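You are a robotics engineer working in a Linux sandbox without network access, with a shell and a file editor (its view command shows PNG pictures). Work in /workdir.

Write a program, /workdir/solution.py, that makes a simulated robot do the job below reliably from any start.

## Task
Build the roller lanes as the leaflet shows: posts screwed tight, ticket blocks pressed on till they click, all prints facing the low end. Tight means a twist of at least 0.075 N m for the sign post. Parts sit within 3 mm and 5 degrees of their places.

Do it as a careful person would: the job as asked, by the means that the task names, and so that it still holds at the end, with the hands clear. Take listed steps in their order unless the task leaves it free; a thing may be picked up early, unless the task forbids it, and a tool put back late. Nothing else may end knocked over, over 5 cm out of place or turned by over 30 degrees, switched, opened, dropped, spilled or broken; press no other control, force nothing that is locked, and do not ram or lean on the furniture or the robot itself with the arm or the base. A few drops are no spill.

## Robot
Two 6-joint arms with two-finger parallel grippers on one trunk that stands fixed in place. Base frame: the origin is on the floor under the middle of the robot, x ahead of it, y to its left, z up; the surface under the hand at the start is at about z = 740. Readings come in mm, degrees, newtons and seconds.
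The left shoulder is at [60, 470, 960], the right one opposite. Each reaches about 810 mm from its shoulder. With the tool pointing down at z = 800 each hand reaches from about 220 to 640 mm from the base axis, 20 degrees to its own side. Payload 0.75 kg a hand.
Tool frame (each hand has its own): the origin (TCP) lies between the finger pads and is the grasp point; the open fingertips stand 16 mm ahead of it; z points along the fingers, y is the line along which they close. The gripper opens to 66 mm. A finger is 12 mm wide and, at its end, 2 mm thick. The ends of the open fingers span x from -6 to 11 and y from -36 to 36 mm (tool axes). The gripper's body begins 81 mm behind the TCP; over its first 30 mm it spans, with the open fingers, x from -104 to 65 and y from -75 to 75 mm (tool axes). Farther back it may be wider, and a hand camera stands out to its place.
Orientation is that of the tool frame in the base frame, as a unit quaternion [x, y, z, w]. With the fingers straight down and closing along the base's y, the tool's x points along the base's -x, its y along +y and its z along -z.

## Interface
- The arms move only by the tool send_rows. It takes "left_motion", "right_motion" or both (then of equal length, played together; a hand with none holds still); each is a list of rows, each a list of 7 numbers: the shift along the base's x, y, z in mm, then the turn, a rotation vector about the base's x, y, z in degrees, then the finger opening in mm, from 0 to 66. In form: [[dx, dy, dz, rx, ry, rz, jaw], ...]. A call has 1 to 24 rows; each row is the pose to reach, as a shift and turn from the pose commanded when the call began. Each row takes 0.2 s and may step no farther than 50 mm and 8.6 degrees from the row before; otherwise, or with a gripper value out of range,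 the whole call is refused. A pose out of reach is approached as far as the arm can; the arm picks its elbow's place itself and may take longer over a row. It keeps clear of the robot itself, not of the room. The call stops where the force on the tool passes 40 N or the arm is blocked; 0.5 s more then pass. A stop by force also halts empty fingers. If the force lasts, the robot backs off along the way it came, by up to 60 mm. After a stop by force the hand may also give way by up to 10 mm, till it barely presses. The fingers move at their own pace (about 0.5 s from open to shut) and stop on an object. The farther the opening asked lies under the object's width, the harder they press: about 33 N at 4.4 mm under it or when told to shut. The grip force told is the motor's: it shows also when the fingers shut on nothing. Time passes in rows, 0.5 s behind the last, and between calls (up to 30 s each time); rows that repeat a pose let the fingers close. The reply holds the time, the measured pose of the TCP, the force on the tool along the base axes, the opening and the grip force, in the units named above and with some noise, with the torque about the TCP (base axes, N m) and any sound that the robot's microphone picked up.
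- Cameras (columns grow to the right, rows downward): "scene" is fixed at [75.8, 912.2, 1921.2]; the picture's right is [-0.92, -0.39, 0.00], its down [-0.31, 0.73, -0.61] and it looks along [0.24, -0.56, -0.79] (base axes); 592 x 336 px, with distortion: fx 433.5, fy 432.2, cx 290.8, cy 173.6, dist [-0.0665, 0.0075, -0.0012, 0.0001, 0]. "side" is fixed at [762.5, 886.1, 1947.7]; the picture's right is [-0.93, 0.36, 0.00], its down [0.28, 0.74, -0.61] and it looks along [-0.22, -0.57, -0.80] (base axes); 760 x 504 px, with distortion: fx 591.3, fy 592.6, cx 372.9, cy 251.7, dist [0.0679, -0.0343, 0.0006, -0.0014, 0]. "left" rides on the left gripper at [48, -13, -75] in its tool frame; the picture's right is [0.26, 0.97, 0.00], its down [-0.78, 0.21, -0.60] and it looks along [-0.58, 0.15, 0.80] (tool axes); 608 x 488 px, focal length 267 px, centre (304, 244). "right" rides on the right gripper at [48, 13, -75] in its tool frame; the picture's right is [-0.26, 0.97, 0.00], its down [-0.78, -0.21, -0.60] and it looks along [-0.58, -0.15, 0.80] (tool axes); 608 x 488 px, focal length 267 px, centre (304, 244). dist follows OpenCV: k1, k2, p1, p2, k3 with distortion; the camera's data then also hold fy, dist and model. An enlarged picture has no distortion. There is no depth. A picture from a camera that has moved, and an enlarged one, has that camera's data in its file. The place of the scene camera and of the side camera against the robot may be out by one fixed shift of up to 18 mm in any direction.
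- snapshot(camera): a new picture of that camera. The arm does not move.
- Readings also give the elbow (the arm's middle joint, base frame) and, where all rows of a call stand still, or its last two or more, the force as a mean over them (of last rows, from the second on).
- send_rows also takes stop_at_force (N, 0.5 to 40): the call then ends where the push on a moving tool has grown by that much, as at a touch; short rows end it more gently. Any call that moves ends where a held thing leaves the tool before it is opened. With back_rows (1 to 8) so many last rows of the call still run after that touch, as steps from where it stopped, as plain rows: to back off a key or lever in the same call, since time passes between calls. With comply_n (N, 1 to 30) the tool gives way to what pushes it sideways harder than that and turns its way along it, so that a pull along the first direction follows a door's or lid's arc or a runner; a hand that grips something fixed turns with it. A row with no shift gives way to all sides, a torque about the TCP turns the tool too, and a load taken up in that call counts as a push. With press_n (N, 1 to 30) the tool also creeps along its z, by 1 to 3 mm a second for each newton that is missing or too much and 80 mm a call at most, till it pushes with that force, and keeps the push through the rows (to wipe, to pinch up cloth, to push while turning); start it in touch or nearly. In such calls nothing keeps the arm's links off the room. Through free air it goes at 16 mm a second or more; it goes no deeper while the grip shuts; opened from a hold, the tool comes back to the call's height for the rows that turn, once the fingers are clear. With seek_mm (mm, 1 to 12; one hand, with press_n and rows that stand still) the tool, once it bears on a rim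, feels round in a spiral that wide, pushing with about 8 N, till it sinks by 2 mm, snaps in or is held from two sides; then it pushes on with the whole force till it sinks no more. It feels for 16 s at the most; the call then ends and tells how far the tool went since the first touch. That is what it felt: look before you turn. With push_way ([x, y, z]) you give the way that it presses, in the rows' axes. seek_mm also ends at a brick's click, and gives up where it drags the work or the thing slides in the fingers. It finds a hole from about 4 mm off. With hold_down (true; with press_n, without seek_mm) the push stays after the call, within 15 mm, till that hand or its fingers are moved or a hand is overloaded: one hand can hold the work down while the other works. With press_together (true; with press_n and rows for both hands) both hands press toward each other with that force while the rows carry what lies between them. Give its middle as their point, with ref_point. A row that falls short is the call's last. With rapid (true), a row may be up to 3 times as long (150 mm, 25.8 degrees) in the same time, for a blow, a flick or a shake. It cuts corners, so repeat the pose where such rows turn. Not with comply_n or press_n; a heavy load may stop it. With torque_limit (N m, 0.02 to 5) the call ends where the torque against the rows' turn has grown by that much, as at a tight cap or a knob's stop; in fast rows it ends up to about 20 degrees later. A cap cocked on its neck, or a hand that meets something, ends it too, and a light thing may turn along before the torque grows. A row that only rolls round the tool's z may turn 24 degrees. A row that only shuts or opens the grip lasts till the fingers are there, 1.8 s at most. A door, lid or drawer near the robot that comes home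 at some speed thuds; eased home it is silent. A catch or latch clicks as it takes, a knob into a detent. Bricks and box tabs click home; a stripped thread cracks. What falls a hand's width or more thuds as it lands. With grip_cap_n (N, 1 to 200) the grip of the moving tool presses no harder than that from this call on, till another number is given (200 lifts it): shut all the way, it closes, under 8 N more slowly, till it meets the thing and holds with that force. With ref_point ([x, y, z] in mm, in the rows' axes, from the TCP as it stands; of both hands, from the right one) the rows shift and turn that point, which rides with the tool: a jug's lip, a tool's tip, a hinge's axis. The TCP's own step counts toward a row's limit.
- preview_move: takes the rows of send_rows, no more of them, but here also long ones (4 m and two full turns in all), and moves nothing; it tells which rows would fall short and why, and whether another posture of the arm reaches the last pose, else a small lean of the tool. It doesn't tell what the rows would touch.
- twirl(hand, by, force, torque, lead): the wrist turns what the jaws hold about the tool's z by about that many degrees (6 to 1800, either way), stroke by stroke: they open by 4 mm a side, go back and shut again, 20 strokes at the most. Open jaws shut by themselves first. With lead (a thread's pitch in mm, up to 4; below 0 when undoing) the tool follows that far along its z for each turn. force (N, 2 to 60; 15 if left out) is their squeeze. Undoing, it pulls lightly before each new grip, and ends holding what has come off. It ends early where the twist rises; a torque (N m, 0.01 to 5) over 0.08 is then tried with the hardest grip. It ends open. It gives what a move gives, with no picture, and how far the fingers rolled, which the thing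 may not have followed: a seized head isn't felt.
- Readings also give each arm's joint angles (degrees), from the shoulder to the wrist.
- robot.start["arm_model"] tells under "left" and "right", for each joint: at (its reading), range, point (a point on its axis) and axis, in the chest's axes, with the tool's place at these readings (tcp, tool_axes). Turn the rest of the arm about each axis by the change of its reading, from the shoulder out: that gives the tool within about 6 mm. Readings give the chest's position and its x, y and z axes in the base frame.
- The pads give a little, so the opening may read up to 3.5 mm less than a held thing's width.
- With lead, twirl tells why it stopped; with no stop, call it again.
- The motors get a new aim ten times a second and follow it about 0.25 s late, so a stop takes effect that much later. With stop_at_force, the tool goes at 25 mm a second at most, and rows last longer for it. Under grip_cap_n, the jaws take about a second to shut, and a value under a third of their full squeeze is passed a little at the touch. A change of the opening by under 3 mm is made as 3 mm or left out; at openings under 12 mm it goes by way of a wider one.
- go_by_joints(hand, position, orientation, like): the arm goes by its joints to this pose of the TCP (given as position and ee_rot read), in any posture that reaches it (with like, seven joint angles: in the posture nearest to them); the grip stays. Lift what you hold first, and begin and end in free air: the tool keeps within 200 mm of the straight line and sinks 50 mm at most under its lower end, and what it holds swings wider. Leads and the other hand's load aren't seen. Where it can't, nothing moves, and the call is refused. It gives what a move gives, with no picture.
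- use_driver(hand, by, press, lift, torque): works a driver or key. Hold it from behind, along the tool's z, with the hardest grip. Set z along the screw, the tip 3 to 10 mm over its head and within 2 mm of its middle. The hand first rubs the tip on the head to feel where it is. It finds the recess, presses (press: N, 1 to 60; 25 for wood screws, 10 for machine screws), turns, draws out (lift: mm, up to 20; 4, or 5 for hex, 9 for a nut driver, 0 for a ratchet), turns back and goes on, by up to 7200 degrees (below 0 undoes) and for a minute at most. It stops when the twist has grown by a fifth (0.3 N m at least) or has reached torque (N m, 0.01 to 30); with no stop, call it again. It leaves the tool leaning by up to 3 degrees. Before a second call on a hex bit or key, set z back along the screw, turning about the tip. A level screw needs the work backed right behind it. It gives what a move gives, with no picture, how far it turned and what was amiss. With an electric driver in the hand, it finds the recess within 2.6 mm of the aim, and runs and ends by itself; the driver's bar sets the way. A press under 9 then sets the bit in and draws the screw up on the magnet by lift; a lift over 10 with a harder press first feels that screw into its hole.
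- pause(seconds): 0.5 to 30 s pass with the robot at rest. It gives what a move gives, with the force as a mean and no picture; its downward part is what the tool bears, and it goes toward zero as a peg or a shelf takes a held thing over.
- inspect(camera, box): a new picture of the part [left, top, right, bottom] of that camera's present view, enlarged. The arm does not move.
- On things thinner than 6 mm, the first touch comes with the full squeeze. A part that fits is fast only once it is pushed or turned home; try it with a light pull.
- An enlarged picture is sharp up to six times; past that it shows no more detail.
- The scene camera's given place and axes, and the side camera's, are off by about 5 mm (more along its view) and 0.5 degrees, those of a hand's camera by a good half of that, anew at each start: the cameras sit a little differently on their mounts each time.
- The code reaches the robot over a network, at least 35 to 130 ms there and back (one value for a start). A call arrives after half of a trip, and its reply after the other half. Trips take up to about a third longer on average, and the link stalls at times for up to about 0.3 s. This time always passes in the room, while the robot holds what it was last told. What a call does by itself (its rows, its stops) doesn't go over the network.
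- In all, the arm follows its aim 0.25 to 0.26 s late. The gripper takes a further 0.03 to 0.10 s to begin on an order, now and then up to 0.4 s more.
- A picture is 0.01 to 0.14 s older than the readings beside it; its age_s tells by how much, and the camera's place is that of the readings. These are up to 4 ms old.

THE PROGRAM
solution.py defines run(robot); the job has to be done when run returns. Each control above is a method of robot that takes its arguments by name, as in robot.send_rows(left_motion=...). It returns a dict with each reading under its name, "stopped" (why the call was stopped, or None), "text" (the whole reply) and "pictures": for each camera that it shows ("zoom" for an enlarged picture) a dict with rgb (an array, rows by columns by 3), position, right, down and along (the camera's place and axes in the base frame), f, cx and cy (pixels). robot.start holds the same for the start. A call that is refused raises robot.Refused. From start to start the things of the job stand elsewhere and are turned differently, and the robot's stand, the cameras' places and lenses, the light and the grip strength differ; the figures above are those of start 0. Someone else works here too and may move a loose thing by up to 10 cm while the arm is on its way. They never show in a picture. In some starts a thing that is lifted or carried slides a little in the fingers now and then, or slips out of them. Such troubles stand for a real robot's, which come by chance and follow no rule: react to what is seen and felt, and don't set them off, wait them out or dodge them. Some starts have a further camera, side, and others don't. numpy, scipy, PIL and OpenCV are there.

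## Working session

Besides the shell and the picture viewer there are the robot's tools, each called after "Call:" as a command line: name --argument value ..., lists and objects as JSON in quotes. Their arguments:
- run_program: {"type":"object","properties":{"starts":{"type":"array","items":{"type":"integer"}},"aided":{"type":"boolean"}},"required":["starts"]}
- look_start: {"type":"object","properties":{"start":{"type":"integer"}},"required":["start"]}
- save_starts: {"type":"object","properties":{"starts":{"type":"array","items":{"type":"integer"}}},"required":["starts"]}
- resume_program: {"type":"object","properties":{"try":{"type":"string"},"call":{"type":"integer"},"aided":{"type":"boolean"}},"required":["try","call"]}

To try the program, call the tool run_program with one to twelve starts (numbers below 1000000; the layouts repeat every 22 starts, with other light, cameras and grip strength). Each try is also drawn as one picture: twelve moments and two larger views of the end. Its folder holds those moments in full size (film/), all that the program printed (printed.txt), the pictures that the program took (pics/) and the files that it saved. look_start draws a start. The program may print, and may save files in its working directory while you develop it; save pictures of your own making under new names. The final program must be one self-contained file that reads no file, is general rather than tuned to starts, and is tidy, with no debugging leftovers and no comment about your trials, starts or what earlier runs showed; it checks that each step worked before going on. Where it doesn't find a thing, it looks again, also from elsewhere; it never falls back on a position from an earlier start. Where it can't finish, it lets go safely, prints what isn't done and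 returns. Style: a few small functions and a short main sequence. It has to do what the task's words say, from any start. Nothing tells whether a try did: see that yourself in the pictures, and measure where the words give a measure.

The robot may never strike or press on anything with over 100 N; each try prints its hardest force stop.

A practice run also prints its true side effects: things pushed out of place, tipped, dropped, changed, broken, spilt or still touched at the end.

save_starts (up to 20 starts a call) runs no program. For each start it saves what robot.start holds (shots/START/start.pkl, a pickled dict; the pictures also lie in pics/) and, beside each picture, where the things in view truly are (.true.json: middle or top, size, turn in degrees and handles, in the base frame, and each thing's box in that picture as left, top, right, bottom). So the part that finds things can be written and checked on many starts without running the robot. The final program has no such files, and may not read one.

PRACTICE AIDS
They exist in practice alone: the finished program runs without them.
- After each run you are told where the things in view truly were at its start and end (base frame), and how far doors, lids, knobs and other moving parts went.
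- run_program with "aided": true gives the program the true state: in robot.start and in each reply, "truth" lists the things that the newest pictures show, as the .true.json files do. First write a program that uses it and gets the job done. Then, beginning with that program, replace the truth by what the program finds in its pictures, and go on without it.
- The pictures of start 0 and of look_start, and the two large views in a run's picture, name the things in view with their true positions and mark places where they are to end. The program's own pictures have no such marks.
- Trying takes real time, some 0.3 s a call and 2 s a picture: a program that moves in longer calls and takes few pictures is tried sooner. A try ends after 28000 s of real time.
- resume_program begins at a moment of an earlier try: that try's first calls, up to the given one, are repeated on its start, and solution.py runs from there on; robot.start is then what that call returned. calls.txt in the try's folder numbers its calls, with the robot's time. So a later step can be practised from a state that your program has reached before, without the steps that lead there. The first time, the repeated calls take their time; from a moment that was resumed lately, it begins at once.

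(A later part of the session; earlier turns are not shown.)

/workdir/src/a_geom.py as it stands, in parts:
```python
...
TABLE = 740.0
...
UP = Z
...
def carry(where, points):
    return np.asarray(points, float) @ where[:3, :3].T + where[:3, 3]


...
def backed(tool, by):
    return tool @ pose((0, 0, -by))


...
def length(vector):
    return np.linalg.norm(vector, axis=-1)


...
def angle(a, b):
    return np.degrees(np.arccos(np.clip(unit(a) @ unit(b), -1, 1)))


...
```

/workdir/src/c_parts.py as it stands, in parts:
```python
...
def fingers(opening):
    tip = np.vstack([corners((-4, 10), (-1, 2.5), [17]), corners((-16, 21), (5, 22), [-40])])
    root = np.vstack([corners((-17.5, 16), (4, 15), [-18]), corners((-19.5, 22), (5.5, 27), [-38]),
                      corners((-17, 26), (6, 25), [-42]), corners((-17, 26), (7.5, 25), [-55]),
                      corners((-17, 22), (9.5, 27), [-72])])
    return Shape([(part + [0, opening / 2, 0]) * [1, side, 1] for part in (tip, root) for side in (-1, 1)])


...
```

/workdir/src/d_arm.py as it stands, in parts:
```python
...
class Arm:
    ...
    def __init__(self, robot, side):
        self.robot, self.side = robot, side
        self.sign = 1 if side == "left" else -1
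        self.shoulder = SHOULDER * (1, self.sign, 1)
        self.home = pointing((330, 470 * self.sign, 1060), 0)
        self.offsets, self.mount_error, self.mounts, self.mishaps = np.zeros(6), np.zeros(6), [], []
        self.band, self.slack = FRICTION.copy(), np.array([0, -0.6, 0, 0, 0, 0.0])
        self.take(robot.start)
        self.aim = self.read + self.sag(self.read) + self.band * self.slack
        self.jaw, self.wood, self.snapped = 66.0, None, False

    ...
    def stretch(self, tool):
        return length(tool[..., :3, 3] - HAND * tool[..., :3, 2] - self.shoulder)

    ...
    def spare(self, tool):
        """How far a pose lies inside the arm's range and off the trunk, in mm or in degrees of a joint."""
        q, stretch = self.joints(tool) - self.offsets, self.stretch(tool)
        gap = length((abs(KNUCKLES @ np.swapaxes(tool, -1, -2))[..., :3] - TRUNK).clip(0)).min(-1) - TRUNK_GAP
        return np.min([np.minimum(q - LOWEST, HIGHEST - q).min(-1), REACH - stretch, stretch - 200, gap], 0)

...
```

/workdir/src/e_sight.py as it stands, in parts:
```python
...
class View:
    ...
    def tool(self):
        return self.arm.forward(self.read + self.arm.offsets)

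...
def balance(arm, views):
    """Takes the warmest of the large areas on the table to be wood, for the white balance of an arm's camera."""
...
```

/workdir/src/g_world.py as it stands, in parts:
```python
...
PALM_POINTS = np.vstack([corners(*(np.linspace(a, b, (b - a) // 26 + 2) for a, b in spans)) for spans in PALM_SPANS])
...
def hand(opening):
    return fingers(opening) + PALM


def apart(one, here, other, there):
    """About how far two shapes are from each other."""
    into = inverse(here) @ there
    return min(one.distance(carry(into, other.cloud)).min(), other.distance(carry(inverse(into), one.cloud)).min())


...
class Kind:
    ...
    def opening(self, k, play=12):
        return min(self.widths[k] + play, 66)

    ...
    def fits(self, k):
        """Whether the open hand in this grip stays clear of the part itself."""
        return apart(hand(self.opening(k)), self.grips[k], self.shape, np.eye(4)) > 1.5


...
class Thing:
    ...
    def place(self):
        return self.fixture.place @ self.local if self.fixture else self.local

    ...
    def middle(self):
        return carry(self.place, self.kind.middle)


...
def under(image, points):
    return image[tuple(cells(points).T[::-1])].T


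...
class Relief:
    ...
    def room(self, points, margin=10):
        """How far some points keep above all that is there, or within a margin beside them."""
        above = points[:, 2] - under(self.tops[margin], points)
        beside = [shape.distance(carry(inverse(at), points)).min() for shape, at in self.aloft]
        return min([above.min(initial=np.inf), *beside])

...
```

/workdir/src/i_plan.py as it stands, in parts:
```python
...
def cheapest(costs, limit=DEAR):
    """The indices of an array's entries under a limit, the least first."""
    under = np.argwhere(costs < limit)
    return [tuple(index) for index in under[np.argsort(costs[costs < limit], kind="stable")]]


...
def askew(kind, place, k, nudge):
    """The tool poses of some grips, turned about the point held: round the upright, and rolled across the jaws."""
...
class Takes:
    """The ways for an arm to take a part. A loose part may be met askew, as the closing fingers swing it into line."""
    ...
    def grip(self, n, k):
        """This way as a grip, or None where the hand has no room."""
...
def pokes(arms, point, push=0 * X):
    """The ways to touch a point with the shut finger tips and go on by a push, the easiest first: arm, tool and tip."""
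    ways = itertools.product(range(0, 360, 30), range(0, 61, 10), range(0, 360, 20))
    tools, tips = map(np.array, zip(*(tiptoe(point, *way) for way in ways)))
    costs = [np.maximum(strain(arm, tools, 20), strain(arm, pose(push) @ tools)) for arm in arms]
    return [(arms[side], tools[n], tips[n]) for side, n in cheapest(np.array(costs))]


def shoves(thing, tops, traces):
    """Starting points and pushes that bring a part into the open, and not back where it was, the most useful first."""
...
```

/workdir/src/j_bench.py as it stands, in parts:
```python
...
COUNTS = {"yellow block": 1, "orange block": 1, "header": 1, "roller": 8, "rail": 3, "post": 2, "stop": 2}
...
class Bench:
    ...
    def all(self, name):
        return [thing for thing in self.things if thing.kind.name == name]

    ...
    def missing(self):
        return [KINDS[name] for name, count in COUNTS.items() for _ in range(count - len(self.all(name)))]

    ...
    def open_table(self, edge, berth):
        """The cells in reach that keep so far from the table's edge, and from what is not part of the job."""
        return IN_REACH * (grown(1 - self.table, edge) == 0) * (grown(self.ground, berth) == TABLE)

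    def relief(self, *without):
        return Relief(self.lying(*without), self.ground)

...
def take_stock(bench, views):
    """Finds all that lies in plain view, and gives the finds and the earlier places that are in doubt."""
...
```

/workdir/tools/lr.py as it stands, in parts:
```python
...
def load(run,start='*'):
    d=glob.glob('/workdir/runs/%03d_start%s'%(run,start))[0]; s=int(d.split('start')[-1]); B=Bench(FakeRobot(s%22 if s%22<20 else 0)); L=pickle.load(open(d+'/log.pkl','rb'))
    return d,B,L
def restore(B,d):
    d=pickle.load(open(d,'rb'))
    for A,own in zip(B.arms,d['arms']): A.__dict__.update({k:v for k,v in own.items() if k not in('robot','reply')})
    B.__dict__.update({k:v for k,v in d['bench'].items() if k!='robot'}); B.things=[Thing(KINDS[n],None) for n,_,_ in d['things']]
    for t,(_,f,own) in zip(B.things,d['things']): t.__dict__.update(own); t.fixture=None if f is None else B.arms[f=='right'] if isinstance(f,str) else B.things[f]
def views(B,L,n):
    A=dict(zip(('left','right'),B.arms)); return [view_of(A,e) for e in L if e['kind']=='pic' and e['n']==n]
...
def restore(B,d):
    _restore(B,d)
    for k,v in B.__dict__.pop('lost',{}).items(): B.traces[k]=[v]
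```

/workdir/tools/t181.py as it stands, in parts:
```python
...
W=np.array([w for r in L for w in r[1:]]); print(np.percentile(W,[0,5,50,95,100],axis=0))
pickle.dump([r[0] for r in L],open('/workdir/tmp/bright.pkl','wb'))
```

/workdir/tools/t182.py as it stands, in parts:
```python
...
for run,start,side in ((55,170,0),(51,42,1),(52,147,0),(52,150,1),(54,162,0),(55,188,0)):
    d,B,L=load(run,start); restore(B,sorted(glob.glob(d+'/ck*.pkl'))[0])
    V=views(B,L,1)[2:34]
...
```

```bash
cd /workdir; grep -n "TROUBLE\|^plan\|^== \|locate roller\|stray\|shove" runs/055_start188/out.txt | cut -c1-200 | sed -n 20,70p; cat src/i_plan.py
```

```text
262:== call 598 clock 1170.9 real 1029 rail
263:plan rail [ 537.34 -203.75  783.75] 3.4 right [0 0] [   0.    -82.06   45.84 -116.4  -116.4   -20.53]
283:== call 633 clock 1231.4 real 1079 rail
284:plan rail [ 539.33 -154.05  783.75] 5.8 right [0 0] [   0.    -40.67   25.08 -110.4  -110.4   -29.58]
332:== call 709 clock 1376.3 real 1217 rail
333:plan roller [640.1  519.12 751.04] 1.5 left [0 0] [ -4.11   0.     8.92 179.32   0.    15.69]
355:== call 739 clock 1428.2 real 1260 roller
356:plan roller [539.55 408.03 756.62] 1.0 left [0 0] [  2.5   0.    9.5   0.  180.    0. ]
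378:== call 770 clock 1479.3 real 1308 roller
379:plan roller [365.3  367.12 751.27] 0.9 left [0 0] [   4.11    0.      8.92   -0.   -170.     -0.  ]
401:== call 803 clock 1535.3 real 1366 roller
402:plan roller [494.34 474.66 753.36] 0.5 left [0 0] [ -2.5   0.    9.5 180.    0.    0. ]
424:== call 834 clock 1587.2 real 1412 roller
425:plan roller [514.24 293.82 757.05] 0.9 left [0 0] [  2.5   0.    9.5   0.  180.    0. ]
447:== call 867 clock 1641.7 real 1462 roller
448:plan roller [399.95 671.97 750.49] 0.5 left [0 0] [ -2.5   0.    9.5 180.    0.    0. ]
470:== call 896 clock 1689.8 real 1502 roller
471:plan roller [580.48 609.92 751.03] 0.7 left [0 0] [   4.11    0.      8.92   -0.   -170.     -0.  ]
493:== call 929 clock 1750.1 real 1548 roller
494:TROUBLE the roller is out of reach [('build', 2320), ('install', 2012)]
503:  locate roller 1.01@788,181
504:== call 965 clock 1816.8 real 1602 stock
506:== call 965 clock 1816.8 real 1604 deck
507:TROUBLE the roller is out of reach [('build', 2320), ('install', 2012)]
516:  locate roller 0.99@788,180
517:== call 998 clock 1881.2 real 1659 stock
519:== call 998 clock 1881.2 real 1662 deck
520:TROUBLE the roller is out of reach [('build', 2320), ('install', 2012)]
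529:  locate roller 1.01@787,181
530:== call 1031 clock 1947.3 real 1718 stock
532:== call 1031 clock 1947.3 real 1720 deck
533:TROUBLE the roller is out of reach [('build', 2320), ('install', 2012)]
542:  locate roller 1.01@787,180
543:== call 1064 clock 2015.8 real 1782 stock
545:== call 1064 clock 2015.8 real 1785 deck
546:TROUBLE the roller is out of reach [('build', 2320), ('install', 2012)]


# ---------------------------------------------------------------- planning

Grip = namedtuple("Grip", "arm k nudge opening")
DEAR = 7.0
NUDGES = np.array(list(itertools.product((0, -15, 15, -30, 30, -45, 45),
                                         (0, -8, 8, -20, 20, -32, 32, -44, 44, -54, 54))))


def strain(arm, tools, lift=0.0):
    """What tool poses cost an arm: leaning, the ends of its range and mishaps count; out of reach is endless."""
    lean, costs = angle(tools[..., :3, 2], -UP), np.full(tools.shape[:-2], np.inf)
    near = (lean < 75) & (arm.stretch(tools) < REACH)
    if near.any():
        spare = np.minimum(arm.spare(tools[near]), arm.spare(pose(lift * UP) @ tools[near]) + 3)
        far = (arm.stretch(tools[near]) - 560).clip(0)
        costs[near] = np.where(spare > 3, (lean[near] / 40) ** 2 + (far / 40) ** 2 + 6 / spare.clip(1), np.inf)
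    for mishap in arm.mishaps:
        off = abs(tools - mishap)[..., :3, :]
        costs += 0.4 * (DEAR - costs).clip(0) * (length(off[..., 3]) < 90) * (off[..., :3].max((-2, -1)) < 0.3)
    return costs


def cheapest(costs, limit=DEAR):
    """The indices of an array's entries under a limit, the least first."""
    under = np.argwhere(costs < limit)
    return [tuple(index) for index in under[np.argsort(costs[costs < limit], kind="stable")]]


def raised(arm, tool, by):
    """A pose higher up, drawn in toward the shoulder as far as the reach needs it."""
    tool = shifted(tool, by * UP)
    inward = unit((arm.shoulder - tool[:3, 3]) * [1, 1, 0])
    while arm.stretch(tool) > REACH - 2 and length((arm.shoulder - tool[:3, 3])[:2]) > 200:
        tool = shifted(tool, 2 * inward)
    return tool


def askew(kind, place, k, nudge):
    """The tool poses of some grips, turned about the point held: round the upright, and rolled across the jaws."""
    tools, points = place @ kind.grips[k], carry(place, kind.points[k])
    tools[..., :3, 3] -= points
    tools[..., :3, :] = turn(nudge[0] * UP) @ turn(nudge[1] * unit(np.cross(tools[..., :3, 1], UP))) @ tools[..., :3, :]
    tools[..., :3, 3] += points
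    return tools


class Takes:
    """The ways for an arm to take a part. A loose part may be met askew, as the closing fingers swing it into line."""

    def __init__(self, arm, thing, relief, nudged):
        self.arm, self.thing, self.relief = arm, thing, relief
        kind, place = thing.kind, thing.place
        self.nudges = NUDGES if nudged and not thing.fixture else NUDGES[:1]
        self.costs = np.full((len(self.nudges), len(kind.grips)), np.inf)
        axes = place[2, :3] @ kind.grips[:, :3, :3]
        ks = np.flatnonzero((axes[:, 2] < -0.2) & (abs(axes[:, 1]) < 0.6))
        for costs, nudge in zip(self.costs, self.nudges):
            costs[ks] = strain(arm, askew(kind, place, ks, nudge), 10) + kind.costs[ks] + length(nudge) / 20

    def grip(self, n, k):
        """This way as a grip, or None where the hand has no room."""
        kind, place, nudge = self.thing.kind, self.thing.place, self.nudges[n]
        tool, slant = askew(kind, place, k, nudge), 0.6 * abs(nudge[0]) + 0.4 * abs(nudge[1]) * (kind.name != "roller")
        for play, least in ((12, -2.5), (5, -3)) if n else ((12, 0.5),):
            opening = kind.opening(k, play + round(slant))
            if (self.relief.admits(tool, opening, least) and self.relief.admits(backed(tool, 20), opening)
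                    and kind.fits(k) and (not n or self.swings(tool, opening, k, nudge))):
                return Grip(self.arm, k, nudge, opening)

    def swings(self, tool, opening, k, nudge):
        """Whether the fingers get round the part as it lies and round nothing else, and it has room to swing."""
        kind, place = self.thing.kind, self.thing.place
        swung = carry(askew(kind, place, k, nudge * [1, 0]) @ inverse(kind.grips[k]), kind.shape.cloud)
        return (self.relief.room(swung[swung[:, 2] > TABLE + 12], 2) > -self.relief.give
                and apart(hand(opening), tool, kind.shape, place) > 1.4
                and all(self.relief.admits(tool, less, -5, 0) for less in range(opening - 9, kind.widths[k] + 3, -9)))


class Sets:
    """What it costs an arm to set a part down, in each grip, at the best of some places."""

    def __init__(self, arm, kind, places, relief):
        self.arm, self.kind, self.places, self.relief = arm, kind, places, relief
        self.costs = strain(arm, places[:, None] @ kind.grips, kind.entry + 15) + kind.costs
        self.least, self.tried = self.costs.min(0, initial=np.inf), set()

    def cost(self, k):
        while (n := self.costs[:, k].argmin(), k) not in self.tried and self.costs[n, k] < DEAR:
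            self.tried.add((n, k))
            tool, opening = self.places[n] @ self.kind.grips[k], self.kind.opening(k, 7)
            free = self.relief.admits(tool, opening) and self.kind.fits(k)
            self.costs[n, k] += 0.7 * (not self.relief.admits(tool, opening, 3, 4)) if free else np.inf
        self.least[k] = self.costs[n, k] if self.costs[n, k] < DEAR else np.inf
        return self.least[k]


class Relay:
    """What it costs an arm to hand a part on to the arm that sets it down, in each grip."""

    def __init__(self, arm, onward):
        self.arm, self.kind, self.onward, self.relief = arm, onward.kind, onward, onward.relief
        self.least, self.known = self.kind.costs + onward.least.min() + 2.5, {}

    def cost(self, k):
        kind = self.kind
        if kind.likeness[k] not in self.known and len(self.known) < 100 and kind.fits(k):
            cost, _, _ = meeting(self.arm, inverse(kind.grips[k]), kind.widths[k], self.onward, 3, 7)
            self.known[kind.likeness[k]] = cost + 2
        return self.known.get(kind.likeness[k], np.inf)


@lru_cache(maxsize=2)
def offers(arm):
    """Tool poses in which an arm can hold a part out to the other one, and their costs."""
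    tools = np.array([pointing((x, arm.sign * 15, 985), heading, lean, -arm.sign * toward) for x in (430, 480)
                      for heading in range(0, 360, 20) for lean in (15, 35, 55, 72) for toward in range(0, 181, 30)])
    spare = np.minimum(arm.spare(tools), arm.spare(tools @ pose((0, 0, -60))))
    return tools[spare > 8], 6 / spare[spare > 8]


def meeting(giver, hold, width, onward, tries=15, clear=5):
    """The best way to pass a held part to the other hand: its cost, the giver's pose and the taker's grip."""
    taker, kind, (tools, costs), best = onward.arm, onward.kind, offers(giver), (np.inf, None, None)
    takings = hold @ kind.grips
    splay = angle(takings[:, :3, 2], Z)
    elsewhere = length(carry(hold, kind.points) - (2.5, 0, 8)) > 2 * clear
    awkward = np.where(elsewhere & (splay > 55), ((splay - 100) / 60) ** 2, np.inf)
    for k, in cheapest(awkward + onward.least, 2 * DEAR)[:600]:
        if awkward[k] + onward.least[k] > best[0] or not tries:
            break
        room = apart(hand(round(width)), np.eye(4), hand(kind.opening(k)), takings[k])
        if room > clear and apart(hand(round(width)), np.eye(4), hand(66), backed(takings[k], 55)) > clear + 2:
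            spare = np.minimum(taker.spare(tools @ takings[k]), taker.spare(tools @ backed(takings[k], 70)))
            gap = giver.sign * (tools @ [0, 0, -HAND, 1] - tools @ takings[k] @ [0, 0, -HAND, 1])[:, 1]
            total = np.where((spare > 8) & (gap > 170), costs + 6 / spare.clip(1) + 60 / gap.clip(1), np.inf)
            total += awkward[k]
            free = (n for n, in cheapest(total) if onward.relief.admits(tools[n], width, 30)
                    and onward.relief.admits(tools[n] @ takings[k], 66, 30))
            n = next(free, None)
            cost = np.inf if n is None else total[n] + onward.cost(k) + max(7 - room, 0)
            tries -= cost < np.inf
            if cost < best[0]:
                best = cost, tools[n], k
    return best


def plan(take, onward, limit):
    """The cost and the grip of the cheapest way under a limit to take a part and pass it on, or set it down."""
    best, floor = (limit, None), take.costs + onward.least
    for n, k in cheapest(floor, limit):
        if floor[n, k] > best[0] - 0.3:
            break
        grip = take.grip(n, k) if take.costs[n, k] + onward.least[k] < best[0] else None
        if grip and take.costs[n, k] + onward.cost(k) < best[0]:
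            best = take.costs[n, k] + onward.cost(k), grip
    return best


def tiptoe(point, heading, lean, toward):
    """A tool pose that has the lowest corner of the shut finger tips at a point, and that corner."""
    tool, tips = pointing(point, heading, lean, toward), corners((-4, 10), (-2, 2), [17])
    tip = np.average(tips, 0, np.exp(-2 * tips @ tool[2, :3]))
    return tool @ pose(-tip), tip


def pokes(arms, point, push=0 * X):
    """The ways to touch a point with the shut finger tips and go on by a push, the easiest first: arm, tool and tip."""
    ways = itertools.product(range(0, 360, 30), range(0, 61, 10), range(0, 360, 20))
    tools, tips = map(np.array, zip(*(tiptoe(point, *way) for way in ways)))
    costs = [np.maximum(strain(arm, tools, 20), strain(arm, pose(push) @ tools)) for arm in arms]
    return [(arms[side], tools[n], tips[n]) for side, n in cheapest(np.array(costs))]


def shoves(thing, tops, traces):
    """Starting points and pushes that bring a part into the open, and not back where it was, the most useful first."""
    cloud, found = carry(thing.place, thing.shape.cloud), []
    walls, steps = [grown(tops, margin) for margin in (0, 24)], np.arange(0, 71, 5)[:, None, None]
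    for way in turn(np.arange(0, 360, 10)[:, None] * UP) @ X:
        hit, hemmed = ((under(wall, cloud + steps * way) > cloud[:, 2] + 5).mean(1) for wall in walls)
        run = np.cumprod(hit < hit[0] + 0.04).sum() - 1
        ahead, aside = (cloud - thing.middle) @ way, abs((cloud - thing.middle) @ np.cross(way, UP))
        rear = (aside < 16) & (ahead < ahead[aside < 16].min(initial=0) + 8)
        if run > 4 and rear.any():
            start = cloud[rear].mean(0) - 14 * way
            start[2] = max(cloud[rear, 2].max() - 14, under(walls[0], start + steps[:run + 3] * way).max() + 4)
            back = any(angle(spot - thing.middle, way) < 45 for spot in traces if length(spot - thing.middle) < 100)
            if start[2] < cloud[rear, 2].max() - 4:
                found.append((hemmed[run] - run / 100 + back, start, (5 * run + 8) * way))
    return [way[1:] for way in sorted(found, key=lambda way: way[0])]


def travel(arm, goal, relief, points):
    """Swings an arm to a pose so that some points of the tool pass over or round whatever is in between."""
    ends = np.array([arm.tool, goal])
    rooms = {margin: [relief.room(carry(tool, points), margin) for tool in ends] for margin in relief.tops}

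    def clear(tool, climb, most, *margins):
        rise = climb * length((ends - tool)[:, :3, 3]) - 4
        return all(relief.room(carry(tool, points), margin) > min(most, *(rooms[margin] + rise)) for margin in margins)

    cares = (0.5, 28, 10, 2), (0.2, 28, 10, 2), (0.5, 28, 10), (0.5, 28, 4), (0, 28, 10), (0, 8, 10), (0, 8, 4)
    asides = [(0, up) for up in range(0, 300, 50)] + [(90, 0), (90, 90)]
    detours = sorted(itertools.product(asides, repeat=2), key=np.sum)
    for care, detour in itertools.product(cares, detours):
        marks = [raised(arm, backed(tool, by), up) for tool, (by, up) in zip(ends, detour) if by or up]
        joints = arm.joints(np.array([arm.tool, *marks, goal]))
        path = np.vstack([np.linspace(a, b, 8 + int(abs(b - a).max() / 3)) for a, b in zip(joints, joints[1:])])
        if all(arm.spare(mark) > 0 for mark in marks) and all(clear(arm.forward(q), *care) for q in path):
            if care != cares[0]: say("  low way", care)
            return arm.swing(*marks, goal)
    raise Trouble("no free way for the %s hand" % arm.side)
```

```bash
cd /workdir; sed -i 's/self.jaw, self.wood, self.snapped = 66.0, None, False/self.jaw, self.wood, self.dazzled, self.snapped = 66.0, None, False, False/' src/d_arm.py; grep -n "TROUBLE\|^plan\|^== \|locate roller\|stray\|shove" runs/055_start188/out.txt | cut -c1-200 | sed -n 1,20p; cat src/l_fasten.py; sed -n 1,110p src/d_arm.py
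```

```text
11:  locate roller 1.03@728,242 1.02@640,519 1.02@366,368 1.03@592,284 1.02@539,408 1.01@514,293 0.99@440,227 1.04@494,475
12:== call 74 clock 137.5 real 181 stock
14:plan yellow block [648.64 250.86 755.65] 1.9 left [  0 -20] [  -2.5    0.    27.  -180.     0.     0. ]
29:plan roller [440.7  227.03 755.46] 1.2 left [0 0] [  0.81   0.     9.79   0.   170.     0.  ]
76:plan orange block [706.66 388.99 749.07] 3.8 left [ 0 20] [15.5 15.  16.  90.  -0.  -0. ]
98:plan roller [728.48 242.98 750.97] 5.3 left [  0 -20] [  -4.72   -3.2    11.95 -164.42    1.89  -14.38]
101:TROUBLE the roller is not where it was [('build', 2313), ('make_room', 2242), ('move_aside', 1951), ('pick', 1733), ('sight_part', 1614)]
110:  locate roller 1.04@640,519 1.04@365,367 1.01@592,285 1.01@399,671 1.02@514,293 1.09@539,408 1.04@788,181 1.03@494,474
111:== call 270 clock 499.2 real 495 stock
113:plan header [ 761.08 -286.68  765.75] 7.8 right [ 15 -44] [-47.5 -12.   49.    0.  180.    0. ]
128:plan roller [592.32 285.03 757.34] 0.7 left [0 0] [  2.5   0.    9.5   0.  180.    0. ]
141:== call 319 clock 595.3 real 571 deck
142:plan post [ 568.22 -370.13  815.5 ] 4.6 right [0 0] [   5.99   -1.61   71.94  -17.   -129.1    -7.93]
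163:== call 357 clock 671.1 real 635 post
191:== call 453 clock 873.7 real 797 post
192:plan post [ 572.74 -315.58  815.5 ] 5.8 right [0 0] [   0.81   -0.22   98.45 -168.77   22.22   45.22]
222:== call 504 clock 973.7 real 883 post
241:== call 564 clock 1112.5 real 984 post
242:plan rail [ 534.38 -253.9   783.75] 0.7 right [0 0] [   0.    -39.33   26.49 -122.05 -122.05  -10.68]
262:== call 598 clock 1170.9 real 1029 rail


# ---------------------------------------------------------------- fastening

def hover(bench, arm, tool, by):
    """Goes over a pose near the deck and gives how the deck is shifted as seen from there."""
    deck = bench.one("deck")
    before = deck.place
    bench.park(bench.other(arm))
    arm.grip(66)
    bench.go(arm, raised(arm, backed(tool, 15), by))
    return sight_fixture(bench, snap(arm), deck) @ inverse(before)


def press_home(bench, block):
    """Presses a ticket block on with the finger tips."""
    relief = bench.relief()
    for arm, tool, tip in pokes(bench.arms, carry(block.place, 32 * Z)):
        if relief.admits(shifted(tool, 3 * UP), 0):
            break
    else:
        raise Trouble("no hand can press on the %s" % block.kind.name)
    tool, arm.snapped = hover(bench, arm, tool, 40) @ tool, False
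    arm.grip(0)
    perched = lower(arm, tool, tip, 7) > 4
    press_till_click(arm, tool, tip, 30)
    arm.relax()
    withdraw(arm)
    block.fast = arm.snapped
    if perched and not block.fast:
        take_off(bench, block, shifted(block.place, 4 * UP))
    if not block.fast:
        bench.forget(block)


def strokes(arm, post, relief):
    """The runs of tool poses in which an arm can turn a post clockwise, with their costs."""
    for tilt in range(-50, 51, 10):
        tools = post.place @ spins(-Z, 8) @ pose((0, 0, 72), (180, 0, 0)) @ pose(by=tilt * Y) @ pose((-2.5, 0, -6))
        rolls, costs = arm.joints(tools)[:, 5], strain(arm, tools)
        smooth = abs(rolls - np.roll(rolls, 1)) < 30
        good = smooth & [cost < 3 and relief.admits(tool, 30) for cost, tool in zip(costs, tools)]
        for first in range(len(tools)):
            run = (first + np.arange(np.cumprod(np.roll(good, -first))[:22].sum())) % len(tools)
            if len(run) > 4:
                yield costs[run].mean() + 20 / len(run), arm, tools[run]


def screw(bench, post):
    """Turns a post down its stud, stroke by stroke, till the twist says that it is tight."""
    relief = bench.relief(post)
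    options = [stroke for arm in bench.arms for stroke in strokes(arm, post, relief)]
    if not options:
        raise Trouble("no hand can turn the post")
    _, arm, stroke = min(options, key=lambda option: option[0])
    say("stroke", arm.side, len(stroke), angle(stroke[0, :3, 2], -UP))
    count, twists, lead = len(stroke), [], np.zeros(6)
    stroke = hover(bench, arm, stroke[count // 2], 55) @ stroke
    path, strokes_per_turn = arm.joints(stroke), 45 / (count - 1)
    arm.grip(34)
    arm.line(stroke[count // 2], pace=10)
    arm.follow(path[count // 2:])
    back, forth = np.reshape(arm.aims([*path[::-1], *path] * 2)[2 * count:], (2, count, 6))
    push = [arm.effort(q, -2 * UP, (0, 0, 0)) for q in path]
    for _ in range(round(9 * strokes_per_turn)):
        arm.send(back + lead)
        lead += 0.6 * (path[0] - arm.offsets - arm.read)
        start = arm.miss(stroke[0]) #dev
        if length(arm.miss(stroke[0]) * [1, 1, 0.4]) > 2:
            say("  empty", start)
            arm.send(forth + lead)
            continue
        arm.grip(0)
        arm.send(forth + lead + push)
        if not 11 < arm.width < 17 or length(arm.miss(stroke[-1])) > 9:
            raise Trouble("the fingers are not true on the post")
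        twists.append(arm.reply[arm.side + "_torque"][2])
        state(arm, "  stroke %d %s %s" % (8 * len(twists) * (count - 1), start, arm.miss(stroke[-1])))
        arm.grip(34)
        turns = len(twists) / strokes_per_turn
        if turns > 7 or turns > 3.6 and np.median(twists[-3:]) > np.median(twists[:round(2 * strokes_per_turn)]) + 0.07:
            post.fast = True
            break
    withdraw(arm)
    check_seat(bench, arm, post)


FASTENINGS = {"post": screw, "yellow block": press_home, "orange block": press_home}


# ---------------------------------------------------------------- moving the deck

DECK_GYRATION = 110


def working_poses(bench):
    """For each open seat the tool poses, in the deck's frame, that can fill it when its turn comes, and their costs."""
    deck = bench.one("deck")
    built = [deck]
    for kind, seat, there in bench.seats(deck):
        if not there:
            relief = Relief(built, TABLE)
            ks = [k for k, tool in enumerate(deck.place @ seat @ kind.grips)
                  if tool[2, 2] < -0.4 and relief.admits(tool, kind.opening(k, 7)) and kind.fits(k)]
            yield seat @ kind.grips[ks], kind.costs[ks], kind.entry + 15
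        built.append(Thing(kind, seat, deck))


def sweep(start, end):
    return filled(cells(np.vstack([carry(where, DECK.solids[0]) for where in (start, end)])))


def best_spot(bench):
    """The pose near its own in which the deck's hardest seat is easiest to fill and far parts have room."""
    deck = bench.one("deck")
    here, poses = deck.place, list(working_poses(bench))
    standing = heights(bench.all("mat") + bench.all("holder"), bench.ground) > TABLE
    blocked = grown(np.uint8(standing | (bench.table == 0)), 5) * (1 - sweep(here, here))
    far = [thing for thing in bench.loose() if length((thing.middle - bench.nearer(thing).shoulder)[:2]) > 660]

    def hardest(where):
        gaps = [DECK.distance(carry(inverse(where) @ thing.place, thing.shape.cloud)).min() for thing in far]
        seats = [min((strain(arm, shifted(where, 6 * X) @ tools, lift) + costs).min() for arm in bench.arms)
                 for tools, costs, lift in poses]
        return max([*seats, 6 - min(gaps, default=60) / 10])

    best, askance = (hardest(here) - 2, here), (yaw_of(here) + 45) % 90 - 45
    for step in sorted(itertools.product(range(-130, -20, 6), range(-96, 97, 12), (0, -askance)), key=length):
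        there, toll = shifted(here @ flat(0, 0, 0, step[2]), (*step[:2], 0)), length(step) / 80
        if toll + 1 < best[0] and not (blocked * sweep(here, there)).any():
            best = min(best, (hardest(there) + toll, there), key=lambda spot: spot[0])
    say("spot", hardest(here), best[0], step_of(here), step_of(best[1]))
    return best[1]


def take_hold(bench, peg, part, by):
    """Pinches a peg of the deck or the part on it, if possible with the jaws closing along the pull; gives the arm."""
    deck = bench.one("deck")
    relief = Relief([thing for thing in bench.lying() if thing is not (part or deck)], bench.ground)
    if part:
        ks = [k for k in np.flatnonzero(part.kind.costs == 0) if part.kind.fits(k)]
        tools, width = part.place @ part.kind.grips[ks], part.kind.widths[0]
    else:
        foot, width = carry(deck.place, peg), 8
        tools = np.array([tiptoe(foot + turn(toward * UP) @ (-2, 0, 2), toward + flip, lean, toward)[0]
                          for toward in range(0, 360, 15) for flip in (0, 180) for lean in (15, 25, 35, 45)])
    costs = [strain(arm, tools, 40) + strain(arm, pose(by) @ tools) + 2 * abs(tools[:, 1, 1]) for arm in bench.arms]
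    for side, n in cheapest(np.array(costs), 2 * DEAR):
        if all(relief.admits(tool, width + 16) for tool in (tools[n], backed(tools[n], 50))):
            arm = bench.arms[side]
            close_on(arm, hover(bench, arm, backed(tools[n], 35), 20) @ tools[n], width + 16, width, "deck")
            return arm
    raise Trouble("no hand can take hold of the deck")


def dragged(deck, peg, by):
    """Where the deck comes to lie when a peg is drawn along the table: it trails like a cart."""
    for _ in range(4):
        lever = deck[:3, :3] @ peg
        swing = np.degrees(np.cross(lever, by / 4) / (DECK_GYRATION ** 2 + lever @ lever))
        deck = shifted(about(carry(deck, peg), swing) @ deck, by / 4)
    return deck


def astray(deck, goal):
    return length(carry(deck - goal, DECK.solids[0])).mean()


def pull_deck(bench, goal):
    """Draws the deck a hand's width toward a pose, by the near peg that suits this best."""
    deck, pull = bench.one("deck"), np.zeros(3)
    stage = between(deck.place, goal, 1 / np.ceil(astray(deck.place, goal) / 45))
    pegs = [(seat[:3, 3], part) for kind, seat, part in bench.seats(deck)
            if kind.name in FASTENINGS and (not part or part.fast)]
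    pegs = sorted(pegs, key=lambda peg: carry(deck.place, peg[0])[0])[:2]
    (peg, part), by = min(itertools.product(pegs, lattice((48, 48, 0), (25, 25, 1))),
                          key=lambda way: astray(dragged(deck.place, way[0][0], way[1]), stage))
    if length(by) < 8:
        return
    arm = take_hold(bench, peg, part, by)
    start = arm.tool
    for share in (0.25, 0.5, 0.75, 1, 1, 1, 1, 1):
        tool = shifted(start, share * by)
        if length(arm.miss(tool)[:2]) > 3:
            arm.line(tool, 5, pull)
            pull += 0.4 * arm.miss(tool) * [1, 1, 0]
            state(arm, "  pull %s %s" % (arm.miss(tool), pull))
    arm.relax()
    deck.local = dragged(deck.place, peg, -arm.miss(start) * [1, 1, 0])
    arm.grip(arm.width + 17)
    arm.line(backed(arm.tool, 50), pace=10)
    arm.grip(66)
    arm.line(raised(arm, arm.tool, 70))
    sight_fixture(bench, snap(arm), deck)
    say("  pulled", peg, by, step_of(deck.place), astray(deck.place, goal))


def hemmed_in(bench, thing):
    """Whether a loose part would be hard to take once the unit stands."""
    deck = bench.one("deck")
    unit_parts = [Thing(kind, seat, deck) for kind, seat, _ in bench.seats(deck) if kind.name != "header"]
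    relief = Relief(unit_parts + [other for other in bench.things if not other.kind.entry], bench.ground)
    takes = [Takes(arm, thing, relief, True) for arm in bench.arms]
    return not any(take.grip(n, k) for take in takes for n, k in cheapest(take.costs, 2.5))


def place_deck(bench):
    deck, goal = bench.one("deck"), best_spot(bench)
    way = grown(sweep(deck.place, goal) * (1 - grown(sweep(deck.place, deck.place), 4)), 24)
    for thing in bench.loose():
        if (way * (heights([thing]) > TABLE)).any():
            move_aside(bench, thing, avoid=way)
    for _ in range(5):
        if astray(deck.place, goal) > 14:
            pull_deck(bench, goal)


def make_room(bench, needed):
    """Clears the deck of stray parts that aren't needed next, and brings it and the loose parts within easy reach."""
    strays = [thing for thing in bench.loose() if thing.stray and bench.by_deck(thing)]
    if all([thing.kind is not needed and move_aside(bench, thing) for thing in strays]):
        place_deck(bench)
    for thing in sorted(bench.loose(), key=lambda thing: thing.middle[0]):
        if not (thing.stray and thing.kind is needed) and hemmed_in(bench, thing):
            move_aside(bench, thing)
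# ---------------------------------------------------------------- arms

SHOULDER, ELBOW, FOREARM, HAND = np.array([60.0, 470.0, 960.0]), np.array([59.55, 0.0, 300.0]), 300.0, 199.7
FRICTION = np.array([0.18, 1.1, 0.45, 0.15, 0.22, 0.2])
SOFTNESS = np.array([0.38, 0.38, 0.15, 0.9, 0.3, 0.9])
JOINT_PACE = np.array([8, 2.5, 4, 15, 15, 15])
LOWEST, HIGHEST = np.array([-60, -60, 14, -115, 14, -172]), np.array([140, 71.5, 170, 115, 123, 172])
REACH = 603.0
KNUCKLES = np.array([(-100, 0, -100, 1), (60, 0, -90, 1), (0, 70, -95, 1), (0, -70, -95, 1), (0, 0, -200, 1)])
TRUNK, TRUNK_GAP = np.array([-14, 116, 715]), 247


def spin(axis, degrees):
    c, s = np.cos(np.radians(degrees)), np.sin(np.radians(degrees))
    return np.array([[c, 0, s], [0, 1, 0], [-s, 0, c]] if axis == "y" else [[c, -s, 0], [s, c, 0], [0, 0, 1]])


class Arm:
    """One arm: its kinematics, its calibration and moves that allow for sag and friction."""

    def __init__(self, robot, side):
        self.robot, self.side = robot, side
        self.sign = 1 if side == "left" else -1
        self.shoulder = SHOULDER * (1, self.sign, 1)
        self.home = pointing((330, 470 * self.sign, 1060), 0)
        self.offsets, self.mount_error, self.mounts, self.mishaps = np.zeros(6), np.zeros(6), [], []
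        self.band, self.slack = FRICTION.copy(), np.array([0, -0.6, 0, 0, 0, 0.0])
        self.take(robot.start)
        self.aim = self.read + self.sag(self.read) + self.band * self.slack
        self.jaw, self.wood, self.dazzled, self.snapped = 66.0, None, False, False

    def chain(self, q):
        """The tool's pose, the joints' axes and points on them."""
        base = spin("z", -self.sign * q[0])
        elbow = self.shoulder + base @ spin("y", q[1]) @ ELBOW
        fore = base @ spin("y", q[1] + q[2])
        wrist = elbow + FOREARM * fore[:, 2]
        hand = fore @ spin("z", -self.sign * q[3]) @ spin("y", q[4])
        tool = pose(wrist + HAND * hand[:, 2], hand @ spin("z", -self.sign * q[5]))
        axes = [-self.sign * UP, base[:, 1], base[:, 1], -self.sign * fore[:, 2], hand[:, 1], -self.sign * hand[:, 2]]
        return tool, np.array(axes), np.array([self.shoulder, self.shoulder, elbow, wrist, wrist, wrist])

    def forward(self, q):
        return self.chain(q)[0]

    def jacobian(self, q):
        tool, axes, points = self.chain(q)
        return np.vstack([np.radians(np.cross(axes, tool[:3, 3] - points).T), axes.T])

    def stretch(self, tool):
        return length(tool[..., :3, 3] - HAND * tool[..., :3, 2] - self.shoulder)

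    def joints(self, tool):
        x, y, z = (tool[..., :3, 3] - HAND * tool[..., :3, 2] - self.shoulder).T
        upper, kink = length(ELBOW), np.arctan2(ELBOW[0], ELBOW[2])
        bend = np.arccos(np.clip((x * x + y * y + z * z - upper ** 2 - FOREARM ** 2) / (2 * upper * FOREARM), -1, 1))
        lift = np.arctan2(np.hypot(x, y), z) - np.arctan2(FOREARM * np.sin(bend), upper + FOREARM * np.cos(bend))
        bearing = np.arctan2(y, x)
        rest = Rotation.from_euler("YZ", -np.stack([lift + bend, bearing], -1)).as_matrix() @ tool[..., :3, :3]
        twist, roll = np.arctan2(rest[..., 1, 2], rest[..., 0, 2]), np.arctan2(rest[..., 2, 1], -rest[..., 2, 0])
        tilt, way = np.arccos(np.clip(rest[..., 2, 2], -1, 1)), -self.sign
        return np.degrees(np.stack([way * bearing, lift - kink, bend + kink, way * twist, tilt, way * roll], -1))

    def spare(self, tool):
        """How far a pose lies inside the arm's range and off the trunk, in mm or in degrees of a joint."""
        q, stretch = self.joints(tool) - self.offsets, self.stretch(tool)
        gap = length((abs(KNUCKLES @ np.swapaxes(tool, -1, -2))[..., :3] - TRUNK).clip(0)).min(-1) - TRUNK_GAP
        return np.min([np.minimum(q - LOWEST, HIGHEST - q).min(-1), REACH - stretch, stretch - 200, gap], 0)

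    def sag(self, q):
        _, _, points = self.chain(q)
        elbow, wrist = length(points[2:4, :2] - self.shoulder[:2])
        return np.array([0, -0.0028 * wrist - 0.0002 * elbow, -0.001 * (wrist - elbow), 0, 0, 0])

    def take(self, reply):
        self.reply, self.width = reply, reply[self.side + "_width"]
        self.force = np.array(reply[self.side + "_force"])
        q = np.delete(reply[self.side + "_joint angles"], 2)
        told = pose(reply[self.side + "_position"], Rotation.from_quat(reply[self.side + "_ee_rot"]).as_matrix())
        model, weight = self.forward(q), np.repeat([10.0, 14.0], 3)
        miss = np.r_[told[:3, 3] - model[:3, 3], turn_of(told @ inverse(model))]
        jac = self.jacobian(q) * weight[:, None]
        self.read = q + np.linalg.solve(jac.T @ jac + np.eye(6) / 0.04 ** 2, jac.T @ (miss * weight))

    @property
    def tool(self):
        return self.forward(self.read + self.offsets)

    place = tool

    @property
    def lens(self):
        """The camera's pose in the tool frame."""
        told = np.mean(self.mounts[:12], axis=0)
        return stepped(pose(told[:3], told[3:]), self.mount_error)

    def rows(self, aims):
        """Takes as many joint aims off a list as one call can play, and gives their rows."""
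        start = last = self.forward(self.aim)
        rows = []
        while aims and len(rows) < 22:
            self.aim = aims.pop(0)
            goal = self.forward(self.aim)
            parts = int(max(length(goal[:3, 3] - last[:3, 3]) / 48, length(turn_of(goal @ inverse(last))) / 8.3)) + 1
            for row in (between(last, goal, (k + 1) / parts) for k in range(parts)):
                rows.append(np.r_[row[:3, 3] - start[:3, 3], turn_of(row @ inverse(start)), self.jaw].tolist())
            last = goal
        return rows

    def heed(self, reply):
```

View /workdir/runs/055_start188/film.png

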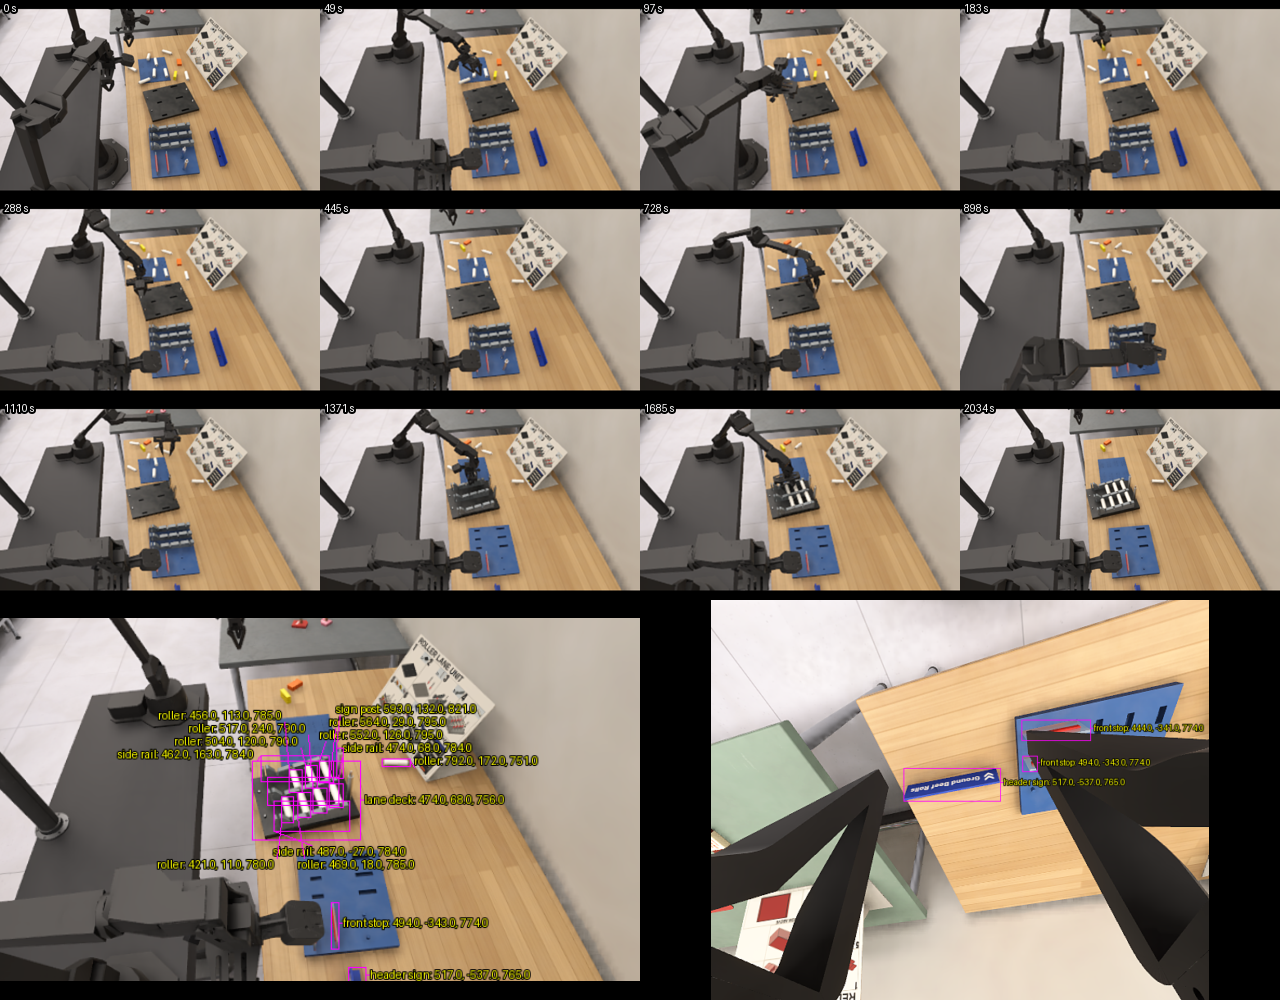

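```bash
cd /workdir/tools; cat > t183.py <<'EOF'
from lr import *
import collections
d,B,L=load(55,188); restore(B,d+'/ck0270.pkl')
t=max(B.all('roller'),key=lambda t:t.middle[0]); print(t.middle,t.place[:3,0])
R=B.relief(t); kind=t.kind
print('ground',under(B.ground,carry(t.place,t.shape.cloud)).max())
for A in B.arms:
    T=Takes(A,t,R,True); c=cheapest(T.costs,30); print(A.side,len(c))
    why=collections.Counter()
    for n,k in c:
        nudge=T.nudges[n]; tool=askew(kind,t.place,k,nudge); slant=0.6*abs(nudge[0]); op=kind.opening(k,5+round(slant))
        r=(R.room(carry(tool,fingers(op).cloud),2),R.room(carry(tool,PALM_POINTS),10),R.room(carry(backed(tool,20),fingers(op).cloud),2),kind.fits(k),apart(hand(op),tool,kind.shape,t.place))
        if sum(why.values())<25: print('%.1f'%T.costs[n,k],nudge,kind.points[k],'lean %.0f'%angle(tool[:3,2],-UP),'sp %.1f st %.0f'%(A.spare(tool),A.stretch(tool)),np.array(r),bool(T.grip(n,k)))
        why[bool(T.grip(n,k))]+=1
    print(why)
around=B.relief(t)
bounds=np.where(B.open_table(25, 0), around.tops[0], TABLE + 99)
S=shoves(t,bounds,[]); print(len(S))
for start,push in S[:10]: print(start,push,len(pokes(B.arms,start,push)))
EOF
python3 t183.py
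```

```text
[788.45 181.37 751.92] [ 0.98 -0.2   0.  ]
ground 740.0
left 0
Counter()
right 0
Counter()
23
[809.51 154.45 744.  ] [-26.68  73.3    0.  ] 0
[818.06 154.05 744.  ] [-39.    67.55   0.  ] 0
[828.33 153.98 744.  ] [-50.14  59.75   0.  ] 0
[833.43 157.91 747.46] [-59.75  50.14   0.  ] 0
[840.52 163.16 747.46] [-67.55  39.     0.  ] 0
[842.03 166.25 747.43] [-73.3   26.68   0.  ] 0
[842.68 170.51 747.43] [-76.82  13.54   0.  ] 0
[843.64 174.7  747.43] [-78.   0.   0.] 0
[842.8  179.52 747.46] [-76.82 -13.54   0.  ] 0
[838.23 187.54 747.46] [-73.3  -26.68   0.  ] 0
```

```bash
cd /workdir/tools; cat > t184.py <<'EOF'
from lr import *
names=pickle.load(open('/workdir/tmp/bright.pkl','rb'))
for name in names[:14][int(sys.argv[1])::2]:
    run,start=int(name[:3]),int(name.split('start')[-1])
    try:
        d,B,L=load(run,start); restore(B,sorted(glob.glob(d+'/ck*.pkl'))[0])
        V=views(B,L,1)[2:14]
        for A in B.arms: balance(A,V)
        old=[(t.kind.name,t.middle) for t in B.things]; B.things=[]; B.traces={name: [] for name in COUNTS}
        doubt=take_stock(B,V)
        print(name,[bool(A.dazzled) for A in B.arms],len(doubt),[k.name for k in B.missing()],'%.1f'%max(min(length(m-t.middle) for t in B.all(n)) for n,m in old),flush=True)
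    except Exception as e: print(name,repr(e))
EOF
(python3 t184.py 0 & python3 t184.py 1; wait); grep -n "plan stop" -A75 ../runs/055_start181/out.txt | grep -v "\[s[0-9]*\]\|stage" | cut -c1-170 | head -60; python3 blk.py 55 | tail -25
```

```text
051_start42 [False, True] 0 [] 1.0
055_start170 [True, False] 0 [] 2.1
032_start9 [False, False] 0 [] 2.0
033_start28 [False, False] 0 [] 1.3
033_start38 [False, False] 0 [] 2.5
055_start188 [False, False] 0 [] 1.3
032_start5 [False, False] 0 [] 1.3
052_start147 [False, False] 0 [] 0.6
052_start150 [False, False] 0 [] 0.6
036_start52 [False, False] 0 [] 1.7
052_start152 [False, False] 0 [] 1.9
054_start162 [False, False] 0 [] 0.8
032_start12 [False, False] 0 [] 1.8
051_start55 [False, False] 0 [] 1.1
492:plan stop [ 493.64 -351.76  774.  ] 3.6 right [0 0] [   2.58   -0.     48.97 -169.14    0.     61.56]
493-  fixture holder 1 0.89 280 [-0.39 -0.78  0.16  0.17 -0.03  0.04]
495-  at grip [ 0.11 -0.09 -1.27]
496-  shut F [-6.2 -1.6  4.2] M [0.19, 0.17, 0.24] w 7.8 33.1  
497-  lifted F [ 3.7  0.1 -4.7] M [0.06, 0.08, 0.14] w 7.8 32.6  
498-insert right 2.3
499-  held stop 0.84 235 [ 0.18  0.46 -0.43  0.82 -0.83 -0.32]
501-  fixture deck 1 0.72 203 [ 0.53 -1.82  0.81 -0.08 -0.32  0.18]
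503-  over [-1.44 -1.12 -1.32] [ 0.07  0.14 -0.16]
512-  lowered [  0.01  -4.92 -13.32] F [-12.6 -11.4   5.2] M [0.21, -0.17, -0.13] w 7.8 33.2  
514-insert right 2.8
515-  held stop 0.81 226 [ 0.    0.54 -0.14  0.76 -0.34 -0.28]
517-  fixture deck 1 0.80 230 [ 0.83  0.86 -0.63  0.26 -0.55  0.26]
519-  over [ 0.17 -0.36 -1.49] [ 0.01 -0.23  0.09]
528-  lowered [ -0.26  -3.64 -14.58] F [3.6 0.8 7.4] M [0.0, 0.17, 0.13] w 7.8 33.3  
530-insert right 2.8
531-  held stop 0.82 228 [ 0.27  0.5  -0.07  0.78 -1.36 -0.5 ]
533-  fixture deck 1 0.77 212 [ 0.22  0.06 -0.11 -0.22 -0.69 -0.54]
535-  over [ 0.5  -0.47  3.48] [ 0.25 -0.24 -0.1 ]
541-  lowered [ -0.67  -2.41 -34.5 ] F [ 5.9  3.8 -0.7] M [-0.17, 0.18, 0.11] w 7.8 32.5  
543-insert right 3.2
544-  held stop 0.82 227 [-0.04  0.48  0.06  0.64  0.01 -0.56]
546-  fixture deck 1 0.75 203 [-0.47 -0.17 -0.19  0.3  -0.42  0.55]
548-  over [-1.59 -1.14 -7.44] [-0.51  0.52 -0.22]
550-  lowered [ -1.17  -1.96 -62.74] F [0.8 0.4 0.4] M [-0.2, 0.12, 0.12] w 7.8 33.1  
552-insert right 3.1
553-  held stop 0.82 231 [-0.07  0.55 -0.18  0.57  0.19 -0.58]
555-  fixture deck 1 0.74 230 [ 0.37 -0.08 -0.84  0.16 -0.87  0.09]
557-insert right 3.0
558-  held stop 0.83 232 [ 0.03  0.47  0.16  0.53  0.08 -0.46]
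560-  fixture deck 1 0.74 204 [-0.48  0.04  0.52  0.18 -0.51  0.06]
562-  over [ 0.48 -1.24 -2.44] [-0.31  0.22 -0.09]
--
657:plan stop [ 444.25 -336.93  774.  ] 1.1 right [0 0] [ -4.74   0.    47.72 177.27  -0.    31.26]
658-  fixture holder 1 0.91 315 [-1.3   0.38  0.68 -0.08 -0.05  0.03]
660-  at grip [-0.28 -0.67 -0.54]
661-  shut F [3.1 2.4 5. ] M [-0.09, 0.26, -0.11] w 7.8 33.2  
662-  lifted F [ 0.8  1.1 -5. ] M [0.12, -0.2, 0.09] w 7.8 33.0  
663-insert right 0.7
664-  held stop 0.89 378 [ 0.02  0.45  1.69 -0.23  2.24 -0.04]
666-  fixture deck 1 0.74 532 [-1.24  0.6   2.52  0.59  0.23 -0.6 ]
668-  over [-0.34  0.34 -1.11] [0.23 0.09 0.07]
678-  lowered [-0.44 -1.38 -1.29] F [ 2.2  0.9 10.9] M [-0.24, 0.28, 0.05] w 7.8 33.0  
679-  fixture deck 1 0.77 716 [0.19 0.88 1.76 0.53 0.21 0.26]
681-  seat stop 0.87 122 [ 0.21 -0.46  0.63 -0.32  0.69  0.16]
683-    align 0.84 830 [-0.81 -1.08  0.64  0.12  0.21 -0.4 ]
684-    align 0.85 770 [-0.6  -1.44  0.61 -0.08  0.11 -0.39]
685-    align 0.88 723 [ 0.17 -0.64  0.92 -0.04 -0.07 -0.35]
686-    align 0.84 713 [-0.62 -0.86  1.15 -0.08  0.02 -0.42]
687-    align 0.82 632 [-0.5  -0.69  1.38 -0.04 -0.04 -0.28]
688-    align 0.82 839 [-0.08 -0.75  1.59  0.35 -0.23 -0.24]
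689-    align 0.85 651 [ 0.13 -0.3   1.28  0.13 -0.27 -0.33]
690-    align 0.84 644 [-0.49 -0.78  1.19 -0.07 -0.14 -0.44]
691-    align 0.83 619 [ 0.2  -0.59  0.9  -0.05 -0.13 -0.32]
692-    align 0.86 591 [-0.57 -0.34  1.48  0.05 -0.17 -0.47]
693-  check rail 0.83 800 [ 0.14 -0.11 -0.01 -0.04 -0.12  0.09]
694-  check rail 0.81 910 [-0.18  0.4  -0.08  0.02 -0.06  0.22]
695-  check rail 0.82 1042 [-0.   -0.16 -0.07  0.01  0.2  -0.02]
696-  check roller 0.88 224 [-1.43  0.64  0.56  0.06 -0.1  -0.25]
697-  check roller 0.90 261 [ 0.44  0.2   0.79 -0.29  0.46  0.27]
14 12 left [-1.85   -1.366  -0.755  -0.465   0.0325  0.145   0.3975  0.7   ] side [0.88737436 1.35879171 1.40417235] force (array([ 6.,  9., 12., 15., 18.]), array([2, 4, 4, 1, 1]))
055:171o 0 [2.0, 0.66, 473.0] left 1.7 side 2.1 F 17 [[18.0, 1.95, 0.7, -1.15]] seat 0.46
055:174y 0 [1.0, 0.85, 444.0] left 5.8 side 0.4 F 20 [] insert
```

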